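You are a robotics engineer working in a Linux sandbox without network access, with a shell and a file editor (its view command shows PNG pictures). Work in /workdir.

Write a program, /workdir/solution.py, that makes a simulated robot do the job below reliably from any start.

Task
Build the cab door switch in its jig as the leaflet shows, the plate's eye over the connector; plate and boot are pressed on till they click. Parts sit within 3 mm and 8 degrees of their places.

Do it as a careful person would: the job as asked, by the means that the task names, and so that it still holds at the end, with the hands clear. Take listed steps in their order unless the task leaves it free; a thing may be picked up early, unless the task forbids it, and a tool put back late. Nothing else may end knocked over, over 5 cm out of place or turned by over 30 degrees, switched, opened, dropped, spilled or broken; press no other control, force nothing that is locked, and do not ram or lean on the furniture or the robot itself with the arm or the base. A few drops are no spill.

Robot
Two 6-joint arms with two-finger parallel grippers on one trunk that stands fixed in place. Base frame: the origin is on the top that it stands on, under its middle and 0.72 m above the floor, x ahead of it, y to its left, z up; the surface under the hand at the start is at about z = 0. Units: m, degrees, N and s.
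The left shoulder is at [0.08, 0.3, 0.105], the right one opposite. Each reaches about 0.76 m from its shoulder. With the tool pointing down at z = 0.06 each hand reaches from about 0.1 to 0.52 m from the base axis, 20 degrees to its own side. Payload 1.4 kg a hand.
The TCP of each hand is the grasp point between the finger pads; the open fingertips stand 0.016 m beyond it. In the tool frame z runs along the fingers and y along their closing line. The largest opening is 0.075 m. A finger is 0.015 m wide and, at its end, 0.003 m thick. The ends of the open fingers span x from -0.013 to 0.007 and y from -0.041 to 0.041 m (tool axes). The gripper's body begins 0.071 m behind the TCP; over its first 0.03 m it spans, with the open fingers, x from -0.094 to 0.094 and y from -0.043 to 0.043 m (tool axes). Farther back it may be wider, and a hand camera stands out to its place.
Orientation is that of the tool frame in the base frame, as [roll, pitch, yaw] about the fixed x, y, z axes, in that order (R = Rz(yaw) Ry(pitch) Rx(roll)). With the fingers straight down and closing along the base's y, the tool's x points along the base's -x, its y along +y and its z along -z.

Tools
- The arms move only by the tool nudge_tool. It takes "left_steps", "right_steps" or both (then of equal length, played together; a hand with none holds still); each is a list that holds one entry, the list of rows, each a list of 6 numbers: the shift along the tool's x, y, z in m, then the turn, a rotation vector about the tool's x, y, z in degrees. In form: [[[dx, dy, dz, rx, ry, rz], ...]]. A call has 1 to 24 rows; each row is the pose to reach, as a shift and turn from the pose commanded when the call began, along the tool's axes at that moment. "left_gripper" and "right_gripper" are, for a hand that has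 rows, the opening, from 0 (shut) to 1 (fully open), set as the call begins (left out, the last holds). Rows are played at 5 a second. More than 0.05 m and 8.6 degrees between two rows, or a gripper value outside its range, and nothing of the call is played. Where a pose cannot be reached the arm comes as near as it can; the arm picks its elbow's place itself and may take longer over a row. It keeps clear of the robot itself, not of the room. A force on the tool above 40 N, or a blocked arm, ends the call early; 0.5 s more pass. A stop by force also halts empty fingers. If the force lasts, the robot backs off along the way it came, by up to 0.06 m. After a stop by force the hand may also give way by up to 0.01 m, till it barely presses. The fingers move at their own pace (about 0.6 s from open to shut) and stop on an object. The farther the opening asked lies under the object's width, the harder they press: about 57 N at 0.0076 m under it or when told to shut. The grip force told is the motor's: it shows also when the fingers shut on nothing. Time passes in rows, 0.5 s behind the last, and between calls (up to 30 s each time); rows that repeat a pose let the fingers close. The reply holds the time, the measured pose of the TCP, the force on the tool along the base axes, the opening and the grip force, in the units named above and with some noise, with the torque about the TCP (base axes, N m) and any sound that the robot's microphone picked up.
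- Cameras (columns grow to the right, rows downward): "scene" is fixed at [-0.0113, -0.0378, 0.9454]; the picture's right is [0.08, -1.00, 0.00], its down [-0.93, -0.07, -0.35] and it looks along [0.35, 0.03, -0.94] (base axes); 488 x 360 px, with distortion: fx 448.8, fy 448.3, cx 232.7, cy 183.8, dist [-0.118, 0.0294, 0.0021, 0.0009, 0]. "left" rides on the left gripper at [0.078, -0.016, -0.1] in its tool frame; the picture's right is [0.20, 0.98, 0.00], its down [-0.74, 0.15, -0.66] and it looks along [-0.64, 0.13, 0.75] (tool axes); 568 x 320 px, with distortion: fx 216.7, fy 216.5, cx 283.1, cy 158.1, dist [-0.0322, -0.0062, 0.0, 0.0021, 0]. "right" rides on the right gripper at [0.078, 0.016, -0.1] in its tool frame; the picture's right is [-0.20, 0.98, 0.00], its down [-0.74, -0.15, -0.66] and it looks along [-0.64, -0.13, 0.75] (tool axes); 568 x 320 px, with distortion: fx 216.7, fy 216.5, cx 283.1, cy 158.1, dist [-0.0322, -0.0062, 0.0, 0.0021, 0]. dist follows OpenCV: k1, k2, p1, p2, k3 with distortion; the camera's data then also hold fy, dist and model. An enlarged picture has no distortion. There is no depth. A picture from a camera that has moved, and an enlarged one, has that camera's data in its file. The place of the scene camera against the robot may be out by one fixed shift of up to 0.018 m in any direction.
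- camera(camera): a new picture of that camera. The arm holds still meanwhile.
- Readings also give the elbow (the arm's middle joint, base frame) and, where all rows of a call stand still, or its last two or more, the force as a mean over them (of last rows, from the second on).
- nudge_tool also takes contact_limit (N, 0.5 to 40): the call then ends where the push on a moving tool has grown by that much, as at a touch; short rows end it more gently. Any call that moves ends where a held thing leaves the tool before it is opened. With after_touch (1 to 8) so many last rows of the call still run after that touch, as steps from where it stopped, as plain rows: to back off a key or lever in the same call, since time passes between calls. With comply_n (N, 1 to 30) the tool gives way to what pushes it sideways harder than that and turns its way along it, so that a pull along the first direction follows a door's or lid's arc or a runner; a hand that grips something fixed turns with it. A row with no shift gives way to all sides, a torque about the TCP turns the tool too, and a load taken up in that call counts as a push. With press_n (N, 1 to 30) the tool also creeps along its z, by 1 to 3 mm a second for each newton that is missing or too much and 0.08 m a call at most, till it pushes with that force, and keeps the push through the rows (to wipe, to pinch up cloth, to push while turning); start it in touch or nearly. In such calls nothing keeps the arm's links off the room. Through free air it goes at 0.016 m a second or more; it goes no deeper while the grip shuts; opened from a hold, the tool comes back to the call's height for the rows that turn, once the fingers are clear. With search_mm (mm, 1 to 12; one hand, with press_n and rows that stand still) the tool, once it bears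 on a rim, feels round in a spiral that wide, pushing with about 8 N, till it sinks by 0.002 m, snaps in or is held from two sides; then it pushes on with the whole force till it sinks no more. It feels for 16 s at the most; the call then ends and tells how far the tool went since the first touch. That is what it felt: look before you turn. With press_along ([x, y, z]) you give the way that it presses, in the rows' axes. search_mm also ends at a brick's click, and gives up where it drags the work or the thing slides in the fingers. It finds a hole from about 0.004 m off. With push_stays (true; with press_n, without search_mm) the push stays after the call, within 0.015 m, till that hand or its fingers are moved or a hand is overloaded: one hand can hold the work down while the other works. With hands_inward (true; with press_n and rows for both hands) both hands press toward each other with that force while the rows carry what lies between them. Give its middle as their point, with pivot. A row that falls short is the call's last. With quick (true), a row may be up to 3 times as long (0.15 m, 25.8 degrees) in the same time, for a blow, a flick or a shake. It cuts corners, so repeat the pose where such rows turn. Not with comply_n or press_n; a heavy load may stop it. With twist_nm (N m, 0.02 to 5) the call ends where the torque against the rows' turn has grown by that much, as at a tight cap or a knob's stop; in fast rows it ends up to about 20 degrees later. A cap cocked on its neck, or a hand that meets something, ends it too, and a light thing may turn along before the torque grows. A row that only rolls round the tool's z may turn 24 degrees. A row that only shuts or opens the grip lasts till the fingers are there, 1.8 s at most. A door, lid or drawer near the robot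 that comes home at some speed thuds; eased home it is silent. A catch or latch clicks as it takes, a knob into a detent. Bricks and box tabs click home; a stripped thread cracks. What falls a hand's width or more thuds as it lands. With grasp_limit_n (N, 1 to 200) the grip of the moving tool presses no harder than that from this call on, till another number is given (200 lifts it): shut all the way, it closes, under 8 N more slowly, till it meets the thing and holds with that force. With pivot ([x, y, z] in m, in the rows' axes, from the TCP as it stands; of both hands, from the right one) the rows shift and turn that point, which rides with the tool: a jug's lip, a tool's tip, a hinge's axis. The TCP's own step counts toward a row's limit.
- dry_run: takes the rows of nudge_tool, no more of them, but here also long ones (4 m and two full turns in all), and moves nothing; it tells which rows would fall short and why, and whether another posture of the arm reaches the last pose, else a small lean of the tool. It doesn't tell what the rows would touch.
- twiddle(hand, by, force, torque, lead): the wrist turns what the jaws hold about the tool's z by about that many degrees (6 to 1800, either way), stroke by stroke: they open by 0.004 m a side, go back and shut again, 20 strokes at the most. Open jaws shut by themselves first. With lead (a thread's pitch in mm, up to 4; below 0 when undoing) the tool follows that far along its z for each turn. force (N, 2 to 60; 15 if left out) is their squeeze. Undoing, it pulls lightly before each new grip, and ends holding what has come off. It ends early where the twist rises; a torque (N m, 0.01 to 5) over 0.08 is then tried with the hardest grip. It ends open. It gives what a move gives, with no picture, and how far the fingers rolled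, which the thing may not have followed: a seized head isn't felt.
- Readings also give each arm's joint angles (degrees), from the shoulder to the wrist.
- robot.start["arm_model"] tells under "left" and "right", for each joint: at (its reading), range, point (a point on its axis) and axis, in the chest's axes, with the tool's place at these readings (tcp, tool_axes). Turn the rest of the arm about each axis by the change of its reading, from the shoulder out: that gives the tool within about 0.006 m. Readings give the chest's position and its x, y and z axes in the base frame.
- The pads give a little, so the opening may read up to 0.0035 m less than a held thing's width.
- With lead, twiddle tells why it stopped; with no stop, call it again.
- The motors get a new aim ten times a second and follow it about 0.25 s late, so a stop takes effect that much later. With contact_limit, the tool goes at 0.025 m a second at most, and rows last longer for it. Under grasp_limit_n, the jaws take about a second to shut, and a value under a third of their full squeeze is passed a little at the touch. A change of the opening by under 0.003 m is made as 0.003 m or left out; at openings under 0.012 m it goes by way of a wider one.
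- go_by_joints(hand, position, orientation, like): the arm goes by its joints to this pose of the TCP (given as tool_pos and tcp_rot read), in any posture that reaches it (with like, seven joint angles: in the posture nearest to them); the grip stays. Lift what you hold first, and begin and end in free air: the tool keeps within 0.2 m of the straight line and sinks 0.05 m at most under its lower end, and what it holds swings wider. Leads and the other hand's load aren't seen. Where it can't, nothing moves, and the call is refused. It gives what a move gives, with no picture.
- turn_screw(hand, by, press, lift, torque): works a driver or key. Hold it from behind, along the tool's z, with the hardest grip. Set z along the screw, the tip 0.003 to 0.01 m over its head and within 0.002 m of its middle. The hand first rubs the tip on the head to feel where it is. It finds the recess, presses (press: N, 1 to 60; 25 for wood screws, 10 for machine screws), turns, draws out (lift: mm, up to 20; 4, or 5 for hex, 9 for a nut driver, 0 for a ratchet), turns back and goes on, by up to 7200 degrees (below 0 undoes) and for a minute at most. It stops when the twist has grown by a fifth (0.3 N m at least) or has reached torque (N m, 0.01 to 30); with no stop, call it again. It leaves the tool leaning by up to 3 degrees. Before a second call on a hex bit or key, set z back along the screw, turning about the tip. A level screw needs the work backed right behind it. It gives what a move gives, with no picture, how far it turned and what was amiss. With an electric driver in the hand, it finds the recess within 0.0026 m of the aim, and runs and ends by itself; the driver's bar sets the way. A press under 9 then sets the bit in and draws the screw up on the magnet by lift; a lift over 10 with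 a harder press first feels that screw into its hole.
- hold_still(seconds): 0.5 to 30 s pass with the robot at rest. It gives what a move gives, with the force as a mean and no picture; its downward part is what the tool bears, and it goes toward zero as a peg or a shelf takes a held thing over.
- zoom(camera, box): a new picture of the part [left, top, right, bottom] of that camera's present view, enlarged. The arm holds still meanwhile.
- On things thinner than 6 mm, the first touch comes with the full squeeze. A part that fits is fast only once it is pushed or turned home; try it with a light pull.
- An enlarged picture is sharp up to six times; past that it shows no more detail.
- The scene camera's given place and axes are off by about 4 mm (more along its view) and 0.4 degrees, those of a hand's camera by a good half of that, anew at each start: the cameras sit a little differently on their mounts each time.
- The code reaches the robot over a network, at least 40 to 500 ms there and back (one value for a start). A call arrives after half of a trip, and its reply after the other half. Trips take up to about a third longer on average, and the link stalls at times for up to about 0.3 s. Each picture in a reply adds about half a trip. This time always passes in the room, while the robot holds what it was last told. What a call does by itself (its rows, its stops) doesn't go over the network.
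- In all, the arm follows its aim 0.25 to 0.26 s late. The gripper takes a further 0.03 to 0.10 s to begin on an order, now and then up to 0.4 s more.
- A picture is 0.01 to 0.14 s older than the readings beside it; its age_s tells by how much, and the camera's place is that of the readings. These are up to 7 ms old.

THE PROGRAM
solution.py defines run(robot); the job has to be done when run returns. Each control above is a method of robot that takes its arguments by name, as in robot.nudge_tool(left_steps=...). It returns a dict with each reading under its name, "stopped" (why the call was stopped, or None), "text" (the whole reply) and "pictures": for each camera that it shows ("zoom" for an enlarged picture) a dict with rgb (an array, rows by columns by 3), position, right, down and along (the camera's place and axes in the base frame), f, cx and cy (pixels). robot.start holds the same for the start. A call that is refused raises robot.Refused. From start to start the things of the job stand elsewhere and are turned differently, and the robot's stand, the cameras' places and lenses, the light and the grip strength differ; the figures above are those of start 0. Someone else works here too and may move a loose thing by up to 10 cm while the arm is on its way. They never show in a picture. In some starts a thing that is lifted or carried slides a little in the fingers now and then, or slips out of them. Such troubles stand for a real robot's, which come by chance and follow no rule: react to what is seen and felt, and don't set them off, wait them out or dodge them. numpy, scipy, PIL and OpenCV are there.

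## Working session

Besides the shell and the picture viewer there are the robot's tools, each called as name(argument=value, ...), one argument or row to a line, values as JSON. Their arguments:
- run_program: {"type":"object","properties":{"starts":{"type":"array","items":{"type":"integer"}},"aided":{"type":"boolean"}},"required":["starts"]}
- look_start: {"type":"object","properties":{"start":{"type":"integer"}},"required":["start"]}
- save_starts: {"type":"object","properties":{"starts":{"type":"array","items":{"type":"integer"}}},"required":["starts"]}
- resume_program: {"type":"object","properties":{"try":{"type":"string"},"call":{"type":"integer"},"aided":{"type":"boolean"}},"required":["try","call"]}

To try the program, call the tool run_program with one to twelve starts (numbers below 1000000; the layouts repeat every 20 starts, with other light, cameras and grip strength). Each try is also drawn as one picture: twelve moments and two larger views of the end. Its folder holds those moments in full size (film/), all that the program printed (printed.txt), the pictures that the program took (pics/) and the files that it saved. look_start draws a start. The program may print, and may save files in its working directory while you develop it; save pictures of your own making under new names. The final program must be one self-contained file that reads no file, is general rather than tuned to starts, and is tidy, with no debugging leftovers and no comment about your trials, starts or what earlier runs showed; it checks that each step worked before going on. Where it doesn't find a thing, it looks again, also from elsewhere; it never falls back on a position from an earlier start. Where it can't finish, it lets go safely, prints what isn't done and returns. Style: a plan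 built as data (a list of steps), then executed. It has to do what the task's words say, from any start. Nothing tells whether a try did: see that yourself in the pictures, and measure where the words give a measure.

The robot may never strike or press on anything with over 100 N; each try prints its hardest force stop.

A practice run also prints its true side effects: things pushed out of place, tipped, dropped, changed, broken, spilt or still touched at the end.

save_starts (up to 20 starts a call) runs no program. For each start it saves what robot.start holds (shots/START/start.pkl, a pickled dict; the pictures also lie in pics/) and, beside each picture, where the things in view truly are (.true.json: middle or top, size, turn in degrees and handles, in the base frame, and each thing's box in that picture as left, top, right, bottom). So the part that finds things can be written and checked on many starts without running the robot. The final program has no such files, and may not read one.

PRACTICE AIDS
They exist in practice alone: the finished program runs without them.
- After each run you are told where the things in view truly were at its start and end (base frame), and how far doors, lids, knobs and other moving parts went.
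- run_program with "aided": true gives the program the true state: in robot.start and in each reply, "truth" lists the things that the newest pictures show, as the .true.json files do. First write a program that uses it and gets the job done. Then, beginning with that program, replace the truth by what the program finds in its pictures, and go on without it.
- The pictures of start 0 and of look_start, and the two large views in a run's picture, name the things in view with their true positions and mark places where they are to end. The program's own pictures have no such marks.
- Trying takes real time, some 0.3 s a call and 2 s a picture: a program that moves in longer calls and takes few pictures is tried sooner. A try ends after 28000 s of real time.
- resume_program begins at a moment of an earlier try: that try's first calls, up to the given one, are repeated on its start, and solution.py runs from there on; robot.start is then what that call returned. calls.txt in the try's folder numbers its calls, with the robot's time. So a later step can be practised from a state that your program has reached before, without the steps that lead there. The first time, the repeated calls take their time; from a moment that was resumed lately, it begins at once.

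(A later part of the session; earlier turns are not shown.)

View /workdir/tmp/a.png

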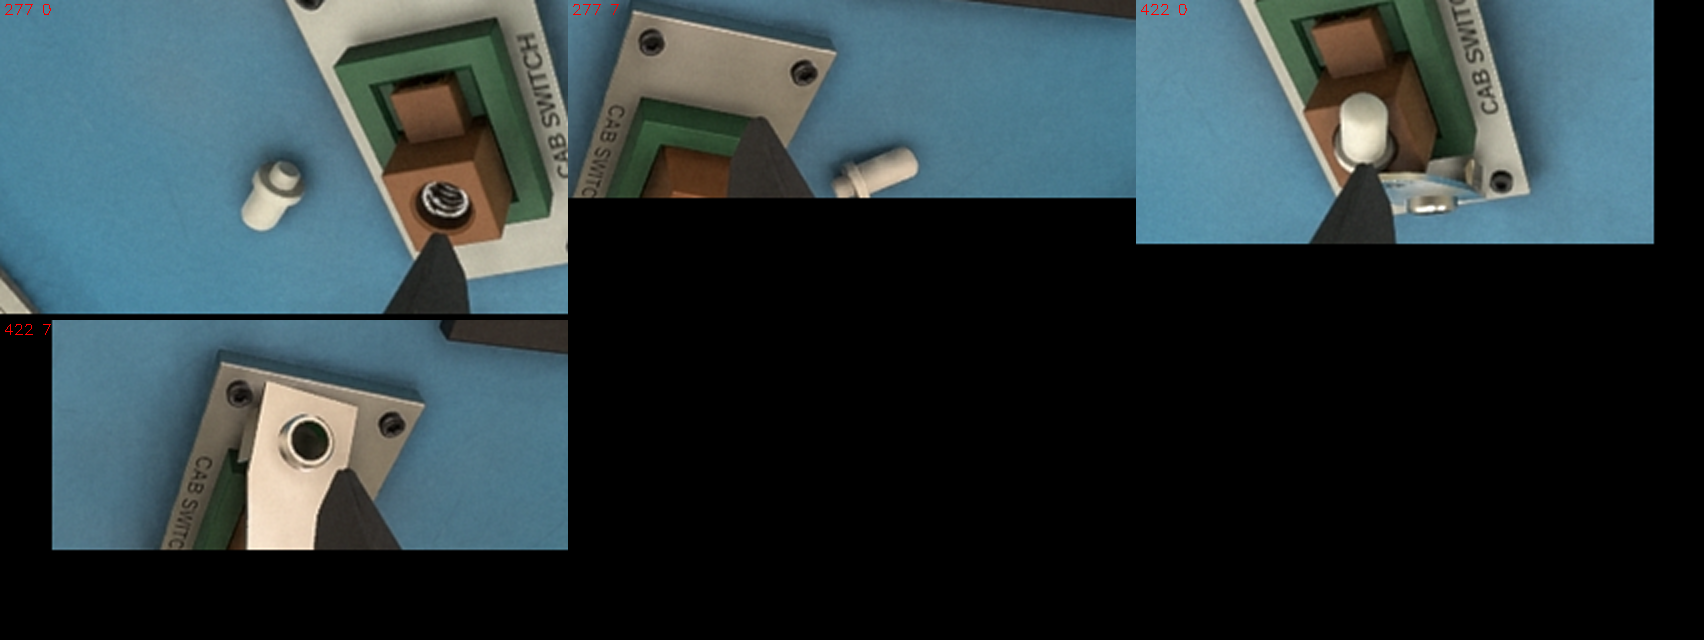

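```bash
cd /workdir; wc -l src/*.py; cat dev/mk.sh; cat src/h_job.py
```

```text
    99 src/a_geometry.py
   107 src/b_shapes.py
   235 src/c_fit.py
   215 src/d_parts.py
   324 src/e_arm.py
   204 src/f_find.py
   340 src/g_bench.py
   568 src/h_job.py
    54 src/i_plan.py
  2146 total
#!/bin/bash
# mk.sh [extra files]: dev build with recorder
cd /workdir; cat src/[a-y]_*.py "$@" dev/rec.py > solution.py; python3 -m py_compile solution.py && wc -l solution.py


# ---------------------------------------------------------------- picking up and putting in

PITCHES = np.array([0, -12, 12, -22, 25, -29, 33, 40, 45]) * DEG
REGRASP = 3.0   # the cost of laying a part down and taking it anew
RIM = np.array([(x, y, 15) for x, y in rectangle((-36, 40), (-30, 30))]) * MM


@dataclass
class Grasp:
    place: np.ndarray     # the part on the bench
    tool: np.ndarray
    point: np.ndarray     # where the fingers take the part, in its own frame
    width: float          # of the part between the pads
    cost: float
    firm: bool = True     # whether the part may be put in with this grasp
    arm: Arm = None
    opening: float = 0.075

    def above(self, part):
        """The pose from which the fingers go straight in."""
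        return self.tool @ pose((apply(inv(self.tool) @ self.place, part.shape.corners)[:, 2].min() - TIP - 0.012) * Z)


def spins(part, count):
    return [pose(R=turn(2 * np.pi * k / count * Z)) for k in range(count if part.round else 1)]


def facing(part, T, like):
    return with_spin(T, like) if part.round else T


def pinch(part, place, side, pitch, point, width):
    """The grasp of a point of the part that closes along a direction, as deep as the ground under the part allows."""
    down = unit(side * side[2] - Z)
    R = axes_along(down, side) @ turn(-pitch * Y)
    tool = pose(apply(place, point) - 0.011 * R[:, 2], R)
    spare = apply(tool, hand_points(round(width / MM)))[:16, 2].min() - apply(place, part.shape.corners)[:, 2].min() - 0.001
    cost = (pitch / (40 * DEG)) ** 2 + (5 * side[2] ** 2 if part.round else 0)
    return Grasp(place, shifted(tool, max(-spare, 0) / down[2] * down), point, width, cost)


def face_pinches(place):
    """The ways to lift a plate that stands on an edge, by its faces."""
    for point, way, pitch in itertools.product(((24, 8, 1), (24, -8, 1), (47, 0, 1)), (1, -1), PITCHES):
        grasp = pinch(PLATE, place, way * place[:3, 2], pitch, np.array(point) * MM, 0.002)
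        yield replace(grasp, cost=grasp.cost + REGRASP + 1 + 2 * place[2, 2] ** 2, firm=False)


def collar_pinches(place):
    """The ways to lift a hemmed-in plate by its low collar, with the fingertips standing on the plate."""
    for heading, pitch, roll in itertools.product(range(0, 360, 10), (0, -12, 12, -24, 24, -32), (0, -3, 3, -6, 6)):
        R = hand_axes(heading * DEG, pitch * DEG, roll * DEG)
        tool = pose(-R @ [np.interp(pitch, (-24, 0, 24), (-0.006, 0, 0.004)), 0, TIP], R)
        tool = shifted(tool, (0.0025 - apply(tool, hand_points(21))[:16, 2].min()) * Z)
        yield Grasp(place, place @ tool, 0.004 * Z, 0.018, REGRASP + 1 + (pitch / 50) ** 2 + (roll / 6) ** 2, firm=False)


def grips(part, place):
    """The ways to take a part as it lies."""
    ends = [place, place @ pose(2 * part.shape.middle, turn(np.pi * X))] if part is SPRING else [place]
    for pitch, T in itertools.product(PITCHES, ends):
        axis = T[:3, 2]
        if not part.round:
            sides = [T[:3, :3] @ side * way for side in part.sides for way in (1, -1)]
        elif abs(axis[2]) < 0.98:
            sides = [turn(roll * DEG * axis) @ unit(np.cross(axis, Z)) for roll in np.arange(0, 360, 22.5)]
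        else:
            axis = np.sign(axis[2]) * Z
            sides = [hand_axes(heading * DEG)[:, 1] for heading in range(0, 360, 15) if axis[2] > 0 or part is not SPRING]
        for side in sides:
            if abs(side[2]) < (0.5 if part.round else 0.72):
                squared = pose(T[:3, 3], axes_along(axis, side)) if part.round else T
                yield pinch(part, squared, side, pitch, part.grip * Z, part.width)
    if part is PLATE and place[2, 2] > 0.8:
        yield from collar_pinches(place)
    if part is PLATE and abs(place[2, 2]) <= 0.8:
        yield from face_pinches(place)


def releases(part, hold, width):
    """The ways to let a held part go on the bench: a cost, the pose that it settles in, and the hand's pose.

    Where the hand cannot lay the part flat, it may stand it on an edge from which it tips the right way.
    """
    corners, hand = part.shape.corners, hand_points(round(width / MM) + 12)
    for rest, spin, way in itertools.product(part.rests, spins(part, 2), (1, -1)):
        place = part.resting([rest])[0] @ spin
        _, closing, along = (place @ inv(hold))[:3, :3].T
        side = way * (closing if abs(closing[2]) < 0.3 else unit(np.cross(along, Z)))
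        for tilt in np.arange(0, 80, 3) * DEG:
            T = pose(R=turn(tilt * side)) @ place
            edge = corners[apply(T, corners)[:, 2].argmin()]
            T = shifted(T, apply(place, edge) * [1, 1, 0] - apply(T, edge))
            lever, tool = T[:3, :3] @ (part.shape.middle - edge), T @ inv(hold)
            if tilt > 0 and lever @ np.cross(Z, side) < 0.22 * lever[2]:
                break
            heights, pitch = apply(tool, hand)[:, 2], angle(tool[:3, 2], -Z)
            if heights[:32].min() > -0.002 and heights[32:].min() > 0.004 and pitch < 66 * DEG:
                quarters = round(angle(place[:3, 2], Z) / (np.pi / 2))
                yield REGRASP * (1 + quarters) + tilt / (80 * DEG) + (pitch / (70 * DEG)) ** 2, place, tool
                break


class Job(Bench):
    """Builds the switch."""

    def __init__(self, robot):
        super().__init__(robot)
        self.clicked = set()
        self.known_prospects = {}
        self.trail = np.zeros(3)   # where the part now wanted was last known to be
        self.aside = 1

    def seat(self, part, height):
        return shifted(self.jig @ (POCKET if part is HOUSING else self.built[HOUSING]), height * Z)

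    def blockers(self, but=None):
        return [(shape, T, 0.5 * MM) for shape, T in self.things(but)] + [arm.blocker() for arm in self.arms]

    # Choosing how to take a part

    def placing(self, arm, part, hold):
        """The cost of the best way to put in a part that is held so, and its pose as it begins to enter."""
        options = []
        for spin in spins(part, 12):
            entry = self.seat(part, part.mouth) @ spin
            tools = [shifted(entry, rise * Z) @ inv(hold) for rise in (0.015, part.release + part.spare - part.mouth)]
            options.append((sum(self.effort(arm, tool, part.width + 0.008, part) for tool in tools), entry))
        return min(options, key=first)

    def prospects(self, arm, part, hold):
        """What it costs to put in a part that is held so, and what it costs to lay it down and take it anew."""
        key = (arm.side, part.name, *hold.round(3).ravel())
        if key not in self.known_prospects:
            anew = min([4 * REGRASP] + [way[0] for way in releases(part, hold, part.width)])
            self.known_prospects[key] = self.placing(arm, part, hold)[0], anew
        return self.known_prospects[key]

    def grasps(self, part, place, arms):
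        """The grasps within reach, those first that are easiest to take and to go on from; costs are reckoned as needed."""
        def taking(grasp):
            if self.gaps(grasp.tool, grasp.width + 0.003, [(part.shape, grasp.place)]).min() < 0:
                return np.inf
            extra, grasp.opening = min((extra + self.effort(grasp.arm, grasp.tool, grasp.width + room, part), grasp.width + room)
                                       for room, extra in ((0.018, 0), (0.01, 0.4)))
            return extra

        def going_on(grasp):
            return min(self.prospects(grasp.arm, part, inv(grasp.tool) @ grasp.place)) if grasp.firm else 0
        queue = sorted((grasp.cost + 0.3 * abs(grasp.tool[1, 3] - arm.base[1]), k, [taking, going_on], replace(grasp, arm=arm))
                       for k, (grasp, arm) in enumerate(itertools.product(grips(part, place), arms)))
        while queue and np.isfinite(queue[0][0]):
            cost, k, terms, grasp = heapq.heappop(queue)
            if terms:
                heapq.heappush(queue, (cost + terms[0](grasp), k, terms[1:], grasp))
            else:
                yield replace(grasp, cost=cost)

    def choose(self, part, place, arms):
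        """The easiest grasp; its cost is endless if there is none."""
        arm = max(arms, key=lambda arm: arm.sign * place[1, 3])
        return next(self.grasps(part, place, arms), Grasp(place, pose(place[:3, 3], hand_axes(0)), Z, part.width, np.inf, arm=arm))

    def agreed_grasp(self, part, place, arm):
        """The easiest grasp of an arm to which the robot agrees to go."""
        refused = []
        for grasp in self.grasps(part, place, [arm]):
            if not any(angle(grasp.tool[:3, 2], T[:3, 2]) + angle(grasp.tool[:3, 1], T[:3, 1]) < 14 * DEG for T in refused):
                if self.route(arm, grasp.above(part), grasp.opening, grasp.tool @ pose(0.002 * Z)):
                    return grasp
                refused.append(grasp.tool)
                arm.mishaps.append(grasp.tool)
                if len(refused) > 15:
                    break
        raise Trouble(f"the {part.name} lies out of reach of the {arm.side} hand")

    def best_release(self, arm):
        """Where to lay the held part down so that it is easy to take again and put in; also the hand's pose there."""
        part, options = arm.part, []
        handy = (arm.carried[:3, 3] + self.jig[:3, 3]) / 2 * [1, 1, 0]
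        spots = sorted(self.bare_spots(), key=lambda spot: np.linalg.norm(spot - handy))[:12:3]
        ways = distinct(part, [(-cost, place, tool) for cost, place, tool in releases(part, arm.hold, arm.span)], 2)
        for (k, spot), (value, place, tool), yaw in itertools.product(enumerate(spots), ways, range(0, 360, 30)):
            at = pose(spot, turn(yaw * DEG * Z))
            if arm.joints_for(shifted(at @ tool, 0.03 * Z)) is not None:
                options.append((self.effort(arm, at @ tool, arm.span + 0.012) + 0.1 * k - value, at @ place, at @ tool))
        options = sorted((option for option in options if np.isfinite(option[0])), key=first)
        if not options:
            raise Trouble(f"there is no room to lay the {part.name} down")
        best = (np.inf, *options[0][1:])
        for cost, place, tool in options[:24]:
            if cost < best[0] - 0.5:
                best = min(best, (cost + self.choose(part, place, self.arms).cost, place, tool), key=first)
        return best

    # Picking up

    def close_look(self, arm, part, reach):
        view = arm.look_at(apply(self.loose[part], part.shape.corners), reach)
        view.blockers = self.blockers(part)
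        return view

    def examine(self, part, grasp):
        """Looks at a loose part from two places near by, and gives what they show of its pose."""
        arm, heading = grasp.arm, bearing(grasp.tool[:3, 1]) - np.pi / 2
        lean = turn_vector(grasp.tool[:3, :3] @ hand_axes(heading).T)
        axes = [turn(share * lean) @ hand_axes(heading) for share in (0, 0.5, 1)]
        self.aside, views, found = -self.aside, [], []
        for aside, height, reach, least in ((0.055, 0.085, 0.022, LIKELY - 0.08), (0, 0.065, 0, LIKELY)):
            middle = apply(self.loose[part], part.shape.middle)
            self.trail = middle * [1, 1, 0]
            tools = [pose(middle + way * aside * R[:, 1] - height * R[:, 2], R) for R in axes for way in (self.aside, -self.aside)]
            self.go_and_look(arm, tools, apply(self.loose[part], part.shape.corners), part)
            views.append(self.close_look(arm, part, 0.022 + reach))
            level = views[-1].on_level(views[-1].project(middle), 0.01)[0] * [1, 1, 0]
            cells = np.unique([level + (x, y, 0) for x, y in rectangle((-reach, reach), (-reach, reach))], axis=0)
            found += self.spot(part, views[-1], part.rests, cells)
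            known = refit(part, views[-1], self.loose[part], 0.012, (-4, 0, 4))
            found.append((known[0] + 0.1, known[1].pose))
            rated = self.weighed(part, cross_check(part, views, found))
            print('  examine',part.name,[(round(float(v),2),(T[:3,3]/MM).round().tolist(),round(angle(T[:3,2],Z)/DEG),round(bearing(T[:3,0])/DEG)) for v,T in distinct(part,rated,2)])
            value, self.loose[part] = max(rated + [(0, self.loose[part])],
                                          key=lambda item: item[0] + 0.1 * alike(part, item[1], self.loose[part]))
            if value < least:
                self.let_downs.append((part, self.loose.pop(part)))
                raise Trouble(f"the {part.name} is not where it was seen")
        raised = self.fixture_gap(apply(self.loose[part], part.shape.corners)).min() < 0.006
        spread = np.array([15, 15, 12 if raised else 3, 8, 8, 10]) * STEP
        belief = Belief(self.loose[part], np.diag(spread ** 2), views[0].camera)
        for view in views:
            self.track(part, belief, view, 0.012)
        return belief

    def track(self, part, belief, view, reach):
        """Sharpens the belief by one more view; tells whether that showed the part."""
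        value, fit = refit(part, view, belief.pose, reach, (-4, 0, 4))
        before, shown = belief.pose, value > 0.3 or fit.score > 0.65
        if shown:
            fit.pose = facing(part, fit.pose, belief.pose)
            belief.add(fit, view)
            self.loose[part] = belief.pose
        print('    track',round(value,2),round(fit.score,2),(difference(belief.pose,before)/STEP).round(1))
        return shown

    def pick(self, part):
        """Takes a part up, and gives the grasp by which it did so."""
        if part not in self.loose:
            self.search(part, self.trail)
        grasp = self.choose(part, self.loose[part], self.arms)
        belief = self.examine(part, grasp)
        own, best = (self.choose(part, belief.pose, arms) for arms in ([grasp.arm], self.arms))
        if best.cost < own.cost - 1:
            grasp, belief = best, self.examine(part, best)
        grasp = self.agreed_grasp(part, belief.pose, grasp.arm)
        print('grasp',part.name,grasp.arm.side,round(grasp.cost,2),(grasp.tool[:3,3]/MM).round(),'tilt',round(angle(grasp.tool[:3,2],-Z)/DEG),'head',round(bearing(grasp.tool[:3,1])/DEG-90))
        belief.pose = self.loose[part] = grasp.place
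        grasp.arm.mishaps.append(grasp.tool)
        self.reach_for(part, grasp, belief)
        self.close_on(part, grasp)
        grasp.arm.mishaps.pop()
        return grasp

    def reach_for(self, part, grasp, belief):
        """Brings the open fingers down round the part, looking at it on the way."""
        arm, point = grasp.arm, grasp.point
        above = (inv(grasp.tool) @ grasp.above(part))[2, 3]
        self.travel(arm, grasp.above(part), grasp.opening)
< truncated lines 284-310 >
...      if not min(0.6 * grasp.width, grasp.width - 0.0035) < arm.opening < grasp.width + 0.003:
            raise Trouble(f"the fingers did not close squarely on the {part.name}")
        arm.part, arm.hold, arm.span = part, hold, arm.opening
        del self.loose[part]
        self.lift(arm, 0.035)

    # Letting go

    def let_go(self, arm):
        """Opens the fingers a little and draws them off."""
        part, arm.part = arm.part, None
        if part is not None:
            arm.grip(arm.span + 0.014)
        arm.glide(shifted(arm.tool, 0.045 * unit(Z - arm.tool[:3, 2])))

    def set_down(self, arm):
        cost, place, tool = self.best_release(arm)
        print('set down',arm.part.name,round(cost,2),(place[:3,3]/MM).round(),round(bearing(place[:3,0])/DEG),round(angle(place[:3,2],Z)/DEG),'from',round(angle((tool@arm.hold)[:3,2],Z)/DEG),'pitch',round(angle(tool[:3,2],-Z)/DEG))
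        self.park(self.other(arm))
        self.travel(arm, shifted(tool, 0.02 * Z))
        arm.glide(shifted(tool, -0.002 * Z), 0.003)
        self.loose[arm.part] = place
        self.let_go(arm)

    # Seeing at the jig

    def watch(self, arm, *busy):
        """Brings the free hand's camera to look at the jig from the side, clear of the other arm and these poses of it."""
        other, options = self.other(arm), []
        balls = [other.balls(joints) for joints in (other.joints, *map(other.nearest, busy))]
        target = self.jig[:3, 3] + 0.06 * Z
        body = np.vstack([apply(tool, hand_points(0)[hand_points(0)[:, 2] < -0.05]) for tool in (other.tool, *busy)]) - target
        for azimuth, distance, pitch in itertools.product(np.arange(50, 165, 10) * DEG, (0.28, 0.32, 0.36), (40, 28, 15)):
            R = hand_axes(np.pi + arm.sign * azimuth, pitch * DEG)
            eye = self.jig[:3, 3] + 0.05 * Z + distance * np.array([np.cos(azimuth), arm.sign * np.sin(azimuth), 0.42])
            tool = pose(eye - R @ arm.mount[:3, 3], R)
            sight = unit(eye - target)
            beside = np.linalg.norm(body - np.outer(np.maximum(body @ sight, 0), sight), axis=1).min()
            cost = 2 * distance + 0.5 * (azimuth - 105 * DEG) ** 2 + 0.01 * (40 - pitch) + 1.5 * shortfall([beside / 0.035])
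            cost += 2 * arm.unseen(tool, apply(other.tool, other.load), [other.blocker()]) ** 2
            options.append((cost + self.effort(arm, tool, 0.075, others=[*balls, balls[-1] + [0, 0.02 * arm.sign, 0]], margin=0.02), tool))
        for cost, tool in sorted(options, key=first)[:6]:
            print('  watch',round(cost,2),(tool[:3,3]/MM).round(),round(angle(tool[:3,2],-Z)/DEG))
            if cost < 4 and (np.abs(difference(tool, arm.tool) / STEP).max() < 20 or self.gets_to(arm, tool, 0.075)):
                return
        self.park(arm)

    def jig_view(self, arm, part, place):
        """A picture of the jig and a part at it, if it shows the jig; the arm's pose is put right by that."""
        view = arm.look_at(np.vstack([apply(place, part.shape.corners), apply(self.jig, RIM)]), 0.01)
        view.blockers = self.blockers(part)[1:] + [(part.shape, place, 2 * MM)]
        spread, fit = np.array([3, 3, 3, 1, 1, 1]) * STEP, Fit(self.jig)
        for reach in (0.005, 0.02):
            for start in [self.jig] + [T for _, T in scan(JIG, [view], [self.jig], slides(reach))]:
                fit = max(fit, fit_shape(JIG, [view], start, spread, (3, 2, 1.2, 0.7, 0.5), self.jig), key=lambda f: f.score)
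            if fit.score > 0.6:
                break
        print('    jig',arm.side,round(fit.score,2),fit.seen,(difference(fit.pose,self.jig)/STEP).round(1))
        if fit.score < 0.45 or fit.seen < 60:
            return []
        correction = self.jig @ inv(fit.pose)
        arm.fix, view.camera = correction @ arm.fix, correction @ view.camera
        return [view]

    def fit_at_jig(self, part, views, guess, starts, spread):
        """The rating and the best fit of the part from any of the starts."""
        for view in views:
            view.blockers = self.blockers(part)
        seen = [part.seen_in(view, guess[:3, 3]) for view in views]
        fits = [fit_shape(part.shape, seen, T, spread, (3, 2, 1.2, 0.7, 0.5)) for T in starts]
        rated = [(max([0] + [rating(part, view, fit) for view in views]), fit) for fit in fits]
        for fit in fits:
            fit.pose = facing(part, fit.pose, guess)
        value, fit = max(rated, key=lambda item: item[0] + item[1].score - 0.012 * np.linalg.norm(difference(item[1].pose, guess) / STEP))
        print('  fit',part.name,round(fit.score,2),fit.seen,[round(rating(part,view,fit),2) for view in views],(difference(fit.pose,guess)/STEP).round(1))
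        return value, fit

    def measure(self, arm):
        """Finds with both cameras how the part sits in the fingers, in which it may have slid or turned."""
        part = arm.part
        views = self.jig_view(arm, part, arm.carried)
        views += self.jig_view(self.other(arm), part, arm.carried)
        for view in views:
            view.blockers = self.blockers()
        pads = arm.tool @ pose(0.011 * Z)
        poses = [pads @ pose(R=turn(a * DEG * Y)) @ inv(pads) @ arm.carried for a in range(-20, 21, 4)]
        seen = [part.seen_in(view, pads[:3, 3]) for view in views]
        starts = [arm.carried] + [T for _, T in scan(part.shape, seen, poses, slides(0.01, pads[:3, [0, 2]].T))]
        axes = np.kron(np.eye(2), pads[:3, :3])
        spread = axes @ np.diag(1 / (np.array([2.5, 1.2, 2.5, 2, 4, 2]) * STEP) ** 2) @ axes.T
        fit = self.fit_at_jig(part, views, arm.carried, starts, spread)[1]
        if fit.score < 0.35:
            raise Trouble(f"the {part.name} cannot be made out in the fingers")
        arm.hold = inv(arm.tool) @ fit.pose

    def look_down(self, arm):
        """Brings a hand's camera to look steeply down on the jig, and the other's to look from the side."""
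        heading = bearing(self.jig[:3, 3] - arm.base)
        tools = [pose(self.jig[:3, 3] + 0.115 * Z, hand_axes(heading + a * DEG)) for a in (0, -30, 30)]
        self.go_and_look(arm, tools, apply(self.jig @ POCKET, slides(0.01)[::30] + 0.07 * Z))
        self.watch(self.other(arm))

    def locate(self, part):
        """How far a part that has been let go is from its seat, or None if the cameras do not show it there."""
        seat = self.seat(part, part.seat)
        views = [view for arm in self.arms for view in self.jig_view(arm, part, seat)]
        if part is SPRING:
            return np.zeros(6) if any(shows_spring(view, self.seat(part, 0)) for view in views) else None
        starts = [shifted(seat, rise * MM * Z) for rise in (0, -3, 3, 6, 9)]
        value, fit = self.fit_at_jig(part, views, seat, starts, np.array([1.5, 1.5, 3, 3, 3, 3]) * STEP)
        off = difference(fit.pose, seat)
        limits = np.array([3, 3, 2.5, 4, 4, 6] if part is HOUSING else [3.5, 3.5, 3.5 if part is PLUNGER else 11, 12, 12, 9])
        return off if value > 0.36 and np.all(np.abs(off) < limits * STEP) and off[2] > -0.003 else None

    def sits(self, part, arm):
        """Tells whether a part sits in its place, looking again from above if it does not seem to."""
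        off = self.locate(part)
        if off is None:
            self.look_down(arm)
            off = self.locate(part)
        print('sits',part.name,None if off is None else (off/STEP).round(1),arm.heard_click)
        self.built.pop(part, None)
        if off is None:
            self.trail = self.jig[:3, 3]
            return False
        play = off * [1, 1, 0, 0, 0, 1] if part is HOUSING else np.zeros(6)
        self.built[part] = inv(self.jig) @ moved(self.seat(part, part.seat), play)
        flush = part is PLATE and off[2] < 0.0015 and np.abs(off[3:5]).max() < 2 * DEG
        if flush or arm.heard_click and off[2] < 0.003:
            self.clicked.add(part)
        return True

    # Putting in

    def release_height(self, arm, entry):
        """The height at which the held part can be let go with the hand clear of everything."""
        part = arm.part
        for rise in np.linspace(part.release, part.release + part.spare, 5) - part.mouth:
            tool = shifted(facing(part, entry, arm.carried), rise * Z) @ inv(arm.hold)
            effort = self.effort(arm, tool, part.width)
            if self.gaps(tool, part.width, self.things()).min() > 0.002 and effort < REGRASP:
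                break
        if effort > 2 * REGRASP:
            raise Trouble(f"the {part.name} has moved too far in the fingers")
        return entry[2, 3] + rise

    def align(self, arm, entry):
        """Brings the held part to hang where the shoulder alone will lower it into its entry; gives the release height."""
        measured = True
        for attempt in range(14):
            there = arm.tool_at(arm.lowered(arm.joints, entry[2, 3])) @ arm.hold
            goal = facing(arm.part, entry, there)
            miss, gap = difference(goal, there) / STEP, arm.carried[2, 3] - entry[2, 3]
            print('  miss',miss.round(1),'gap',round(gap/MM,1),measured)
            height, leeway = self.release_height(arm, entry), 1 + 0.12 * attempt
            if np.linalg.norm(miss[:2]) < 0.8 * leeway and np.abs(miss[3:]).max() < 2 * leeway and 0.003 < gap < 0.016:
                if measured:
                    return height
                self.measure(arm)
                measured = True
            else:
                joints = arm.lowered(arm.nearest(goal @ inv(arm.hold), arm.joints), entry[2, 3] + 0.009)
                swing = np.linalg.norm(arm.jacobian(arm.joints)[:2], axis=0) + 0.02
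                which = np.abs(joints - arm.joints) * swing > 0.35 * MM
                arm.land(joints, which | [False, True, False, False, False, False])
                measured = False
        raise Trouble(f"the {arm.part.name} could not be lined up")

    def lower(self, arm, entry, height):
        """Dips the part into its entry and lowers it; tells whether it got down to the height."""
        for _ in range(3):
            arm.follow(np.linspace(arm.joints, arm.lowered(arm.joints, entry[2, 3] - 0.005), 8)[1:])
            print('  dipped',(difference(arm.carried,facing(arm.part,entry,arm.carried))/STEP).round(1),arm.force)
            if arm.carried[2, 3] < entry[2, 3] - 0.0015 or arm.force[2] > 4:
                break
        goal = facing(arm.part, shifted(entry, (height - entry[2, 3]) * Z), arm.carried)
        for _ in range(2):
            if height + 0.0015 < arm.carried[2, 3] < entry[2, 3] - 0.0015:
                arm.glide(goal @ inv(arm.hold), 0.0025)
                print('  lowered',(difference(arm.carried,goal)/STEP).round(1),arm.force)
        return arm.carried[2, 3] < height + 0.0035

    def put_in(self, arm):
        part = arm.part
        entry = self.placing(arm, part, arm.hold)[1]
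        self.travel(arm, shifted(entry, 0.015 * Z) @ inv(arm.hold))
        self.watch(self.other(arm), shifted(entry, (part.release - part.mouth) * Z) @ inv(arm.hold))
        for _ in range(3):
            self.measure(arm)
            entry = facing(part, entry, arm.carried)
            if self.lower(arm, entry, self.align(arm, entry)):
                return
            arm.glide(shifted(entry, 0.012 * Z) @ inv(arm.hold))
        raise Trouble(f"the {part.name} does not go in")

    def install(self, part):
        """Takes a part, puts it in, lets go and looks whether it sits there."""
        for arm in self.arms:
            arm.heard_click = False
        if part not in self.loose and np.linalg.norm((self.trail - self.jig[:3, 3])[:2]) < 0.05:
            arm = min(self.arms, key=lambda arm: np.linalg.norm(arm.tool[:3, 3] - self.trail))
            self.look_down(arm)
            if self.sits(part, arm):
                return
        for _ in range(4):
            grasp = self.pick(part)
            arm = grasp.arm
            straight_in, anew = self.prospects(arm, part, arm.hold)
            if grasp.firm and straight_in < min(anew, 2 * REGRASP) + 1.5:
                break
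            self.set_down(arm)
        else:
            raise Trouble(f"no grasp was found with which the {part.name} can be put in")
        self.put_in(arm)
        if part.push:
            arm.press(arm.carried[:3, 3], part.push, 0.006)
        self.let_go(arm)
        if not self.sits(part, arm):
            raise Trouble(f"the {part.name} does not sit in its place")

    def press_home(self, part, opening, height):
        """Presses a part down with the fingertips, this far apart and at this height on it, till it clicks."""
        if part not in self.built:
            self.install(part)
        if part in self.clicked:
            return
        point = apply(self.seat(part, part.seat), height * Z)
        headings = range(0, 360, 15) if part.round else bearing(self.jig[:3, 0]) / DEG + np.array([0, 180])
        tools = [pose(point + TIP * Z, hand_axes(heading * DEG)) for heading in headings]
        arm, tool = min(itertools.product(self.arms, tools), key=lambda pair: self.effort(*pair, opening, part)
                        + np.linalg.norm(difference(pair[0].tool, pair[1])[:3]))
        other = self.other(arm)
        if arm.room(arm.nearest(tool), opening, [other.balls(other.joints)])[-1] < ROOM:
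            self.park(other)
        self.travel(arm, shifted(tool, (part.shape.corners[:, 2].max() - height + 0.012) * Z), opening)
        self.watch(other, tool)
        for _ in range(4):
            self.jig_view(arm, part, self.seat(part, part.seat))
            if np.linalg.norm(difference(tool, arm.tool)[:2]) < 0.0012:
                break
            arm.land(arm.nearest(pose([*tool[:2, 3], arm.tool[2, 3]], tool[:3, :3]), arm.joints))
        arm.heard_click = False
        arm.glide(tool, 0.003)
        print('  touch',(difference(arm.tool,tool)/STEP).round(1),arm.force)
        arm.press(point, 34, 0.012)
        self.let_go(arm)
        if not self.sits(part, arm) or part not in self.clicked:
            raise Trouble(f"the {part.name} has not clicked home")

    def stand_clear(self):
        for arm in self.arms:
            self.park(arm)

    def recover(self, trouble):
        """Gets both hands up and empty."""
        if isinstance(trouble, Slip):
            self.trail = trouble.place
        for arm in self.arms:
            if arm.part is None and arm.opening < 0.04:
                arm.grip(arm.opening + 0.008)
            if arm.tool[2, 3] < 0.11:
                self.lift(arm, 0.04)
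        for arm in self.arms:
            if arm.part is not None:
                self.set_down(arm)

    def unload(self):
        """Lowers whatever is still held straight down till it rests on something, and lets go."""
        for arm in self.arms:
            if arm.part is not None:
                arm.glide(shifted(arm.tool, -apply(arm.tool, arm.load)[:, 2].min() * Z), contact_limit=8)
                self.trail = arm.carried[:3, 3]
                self.let_go(arm)
```

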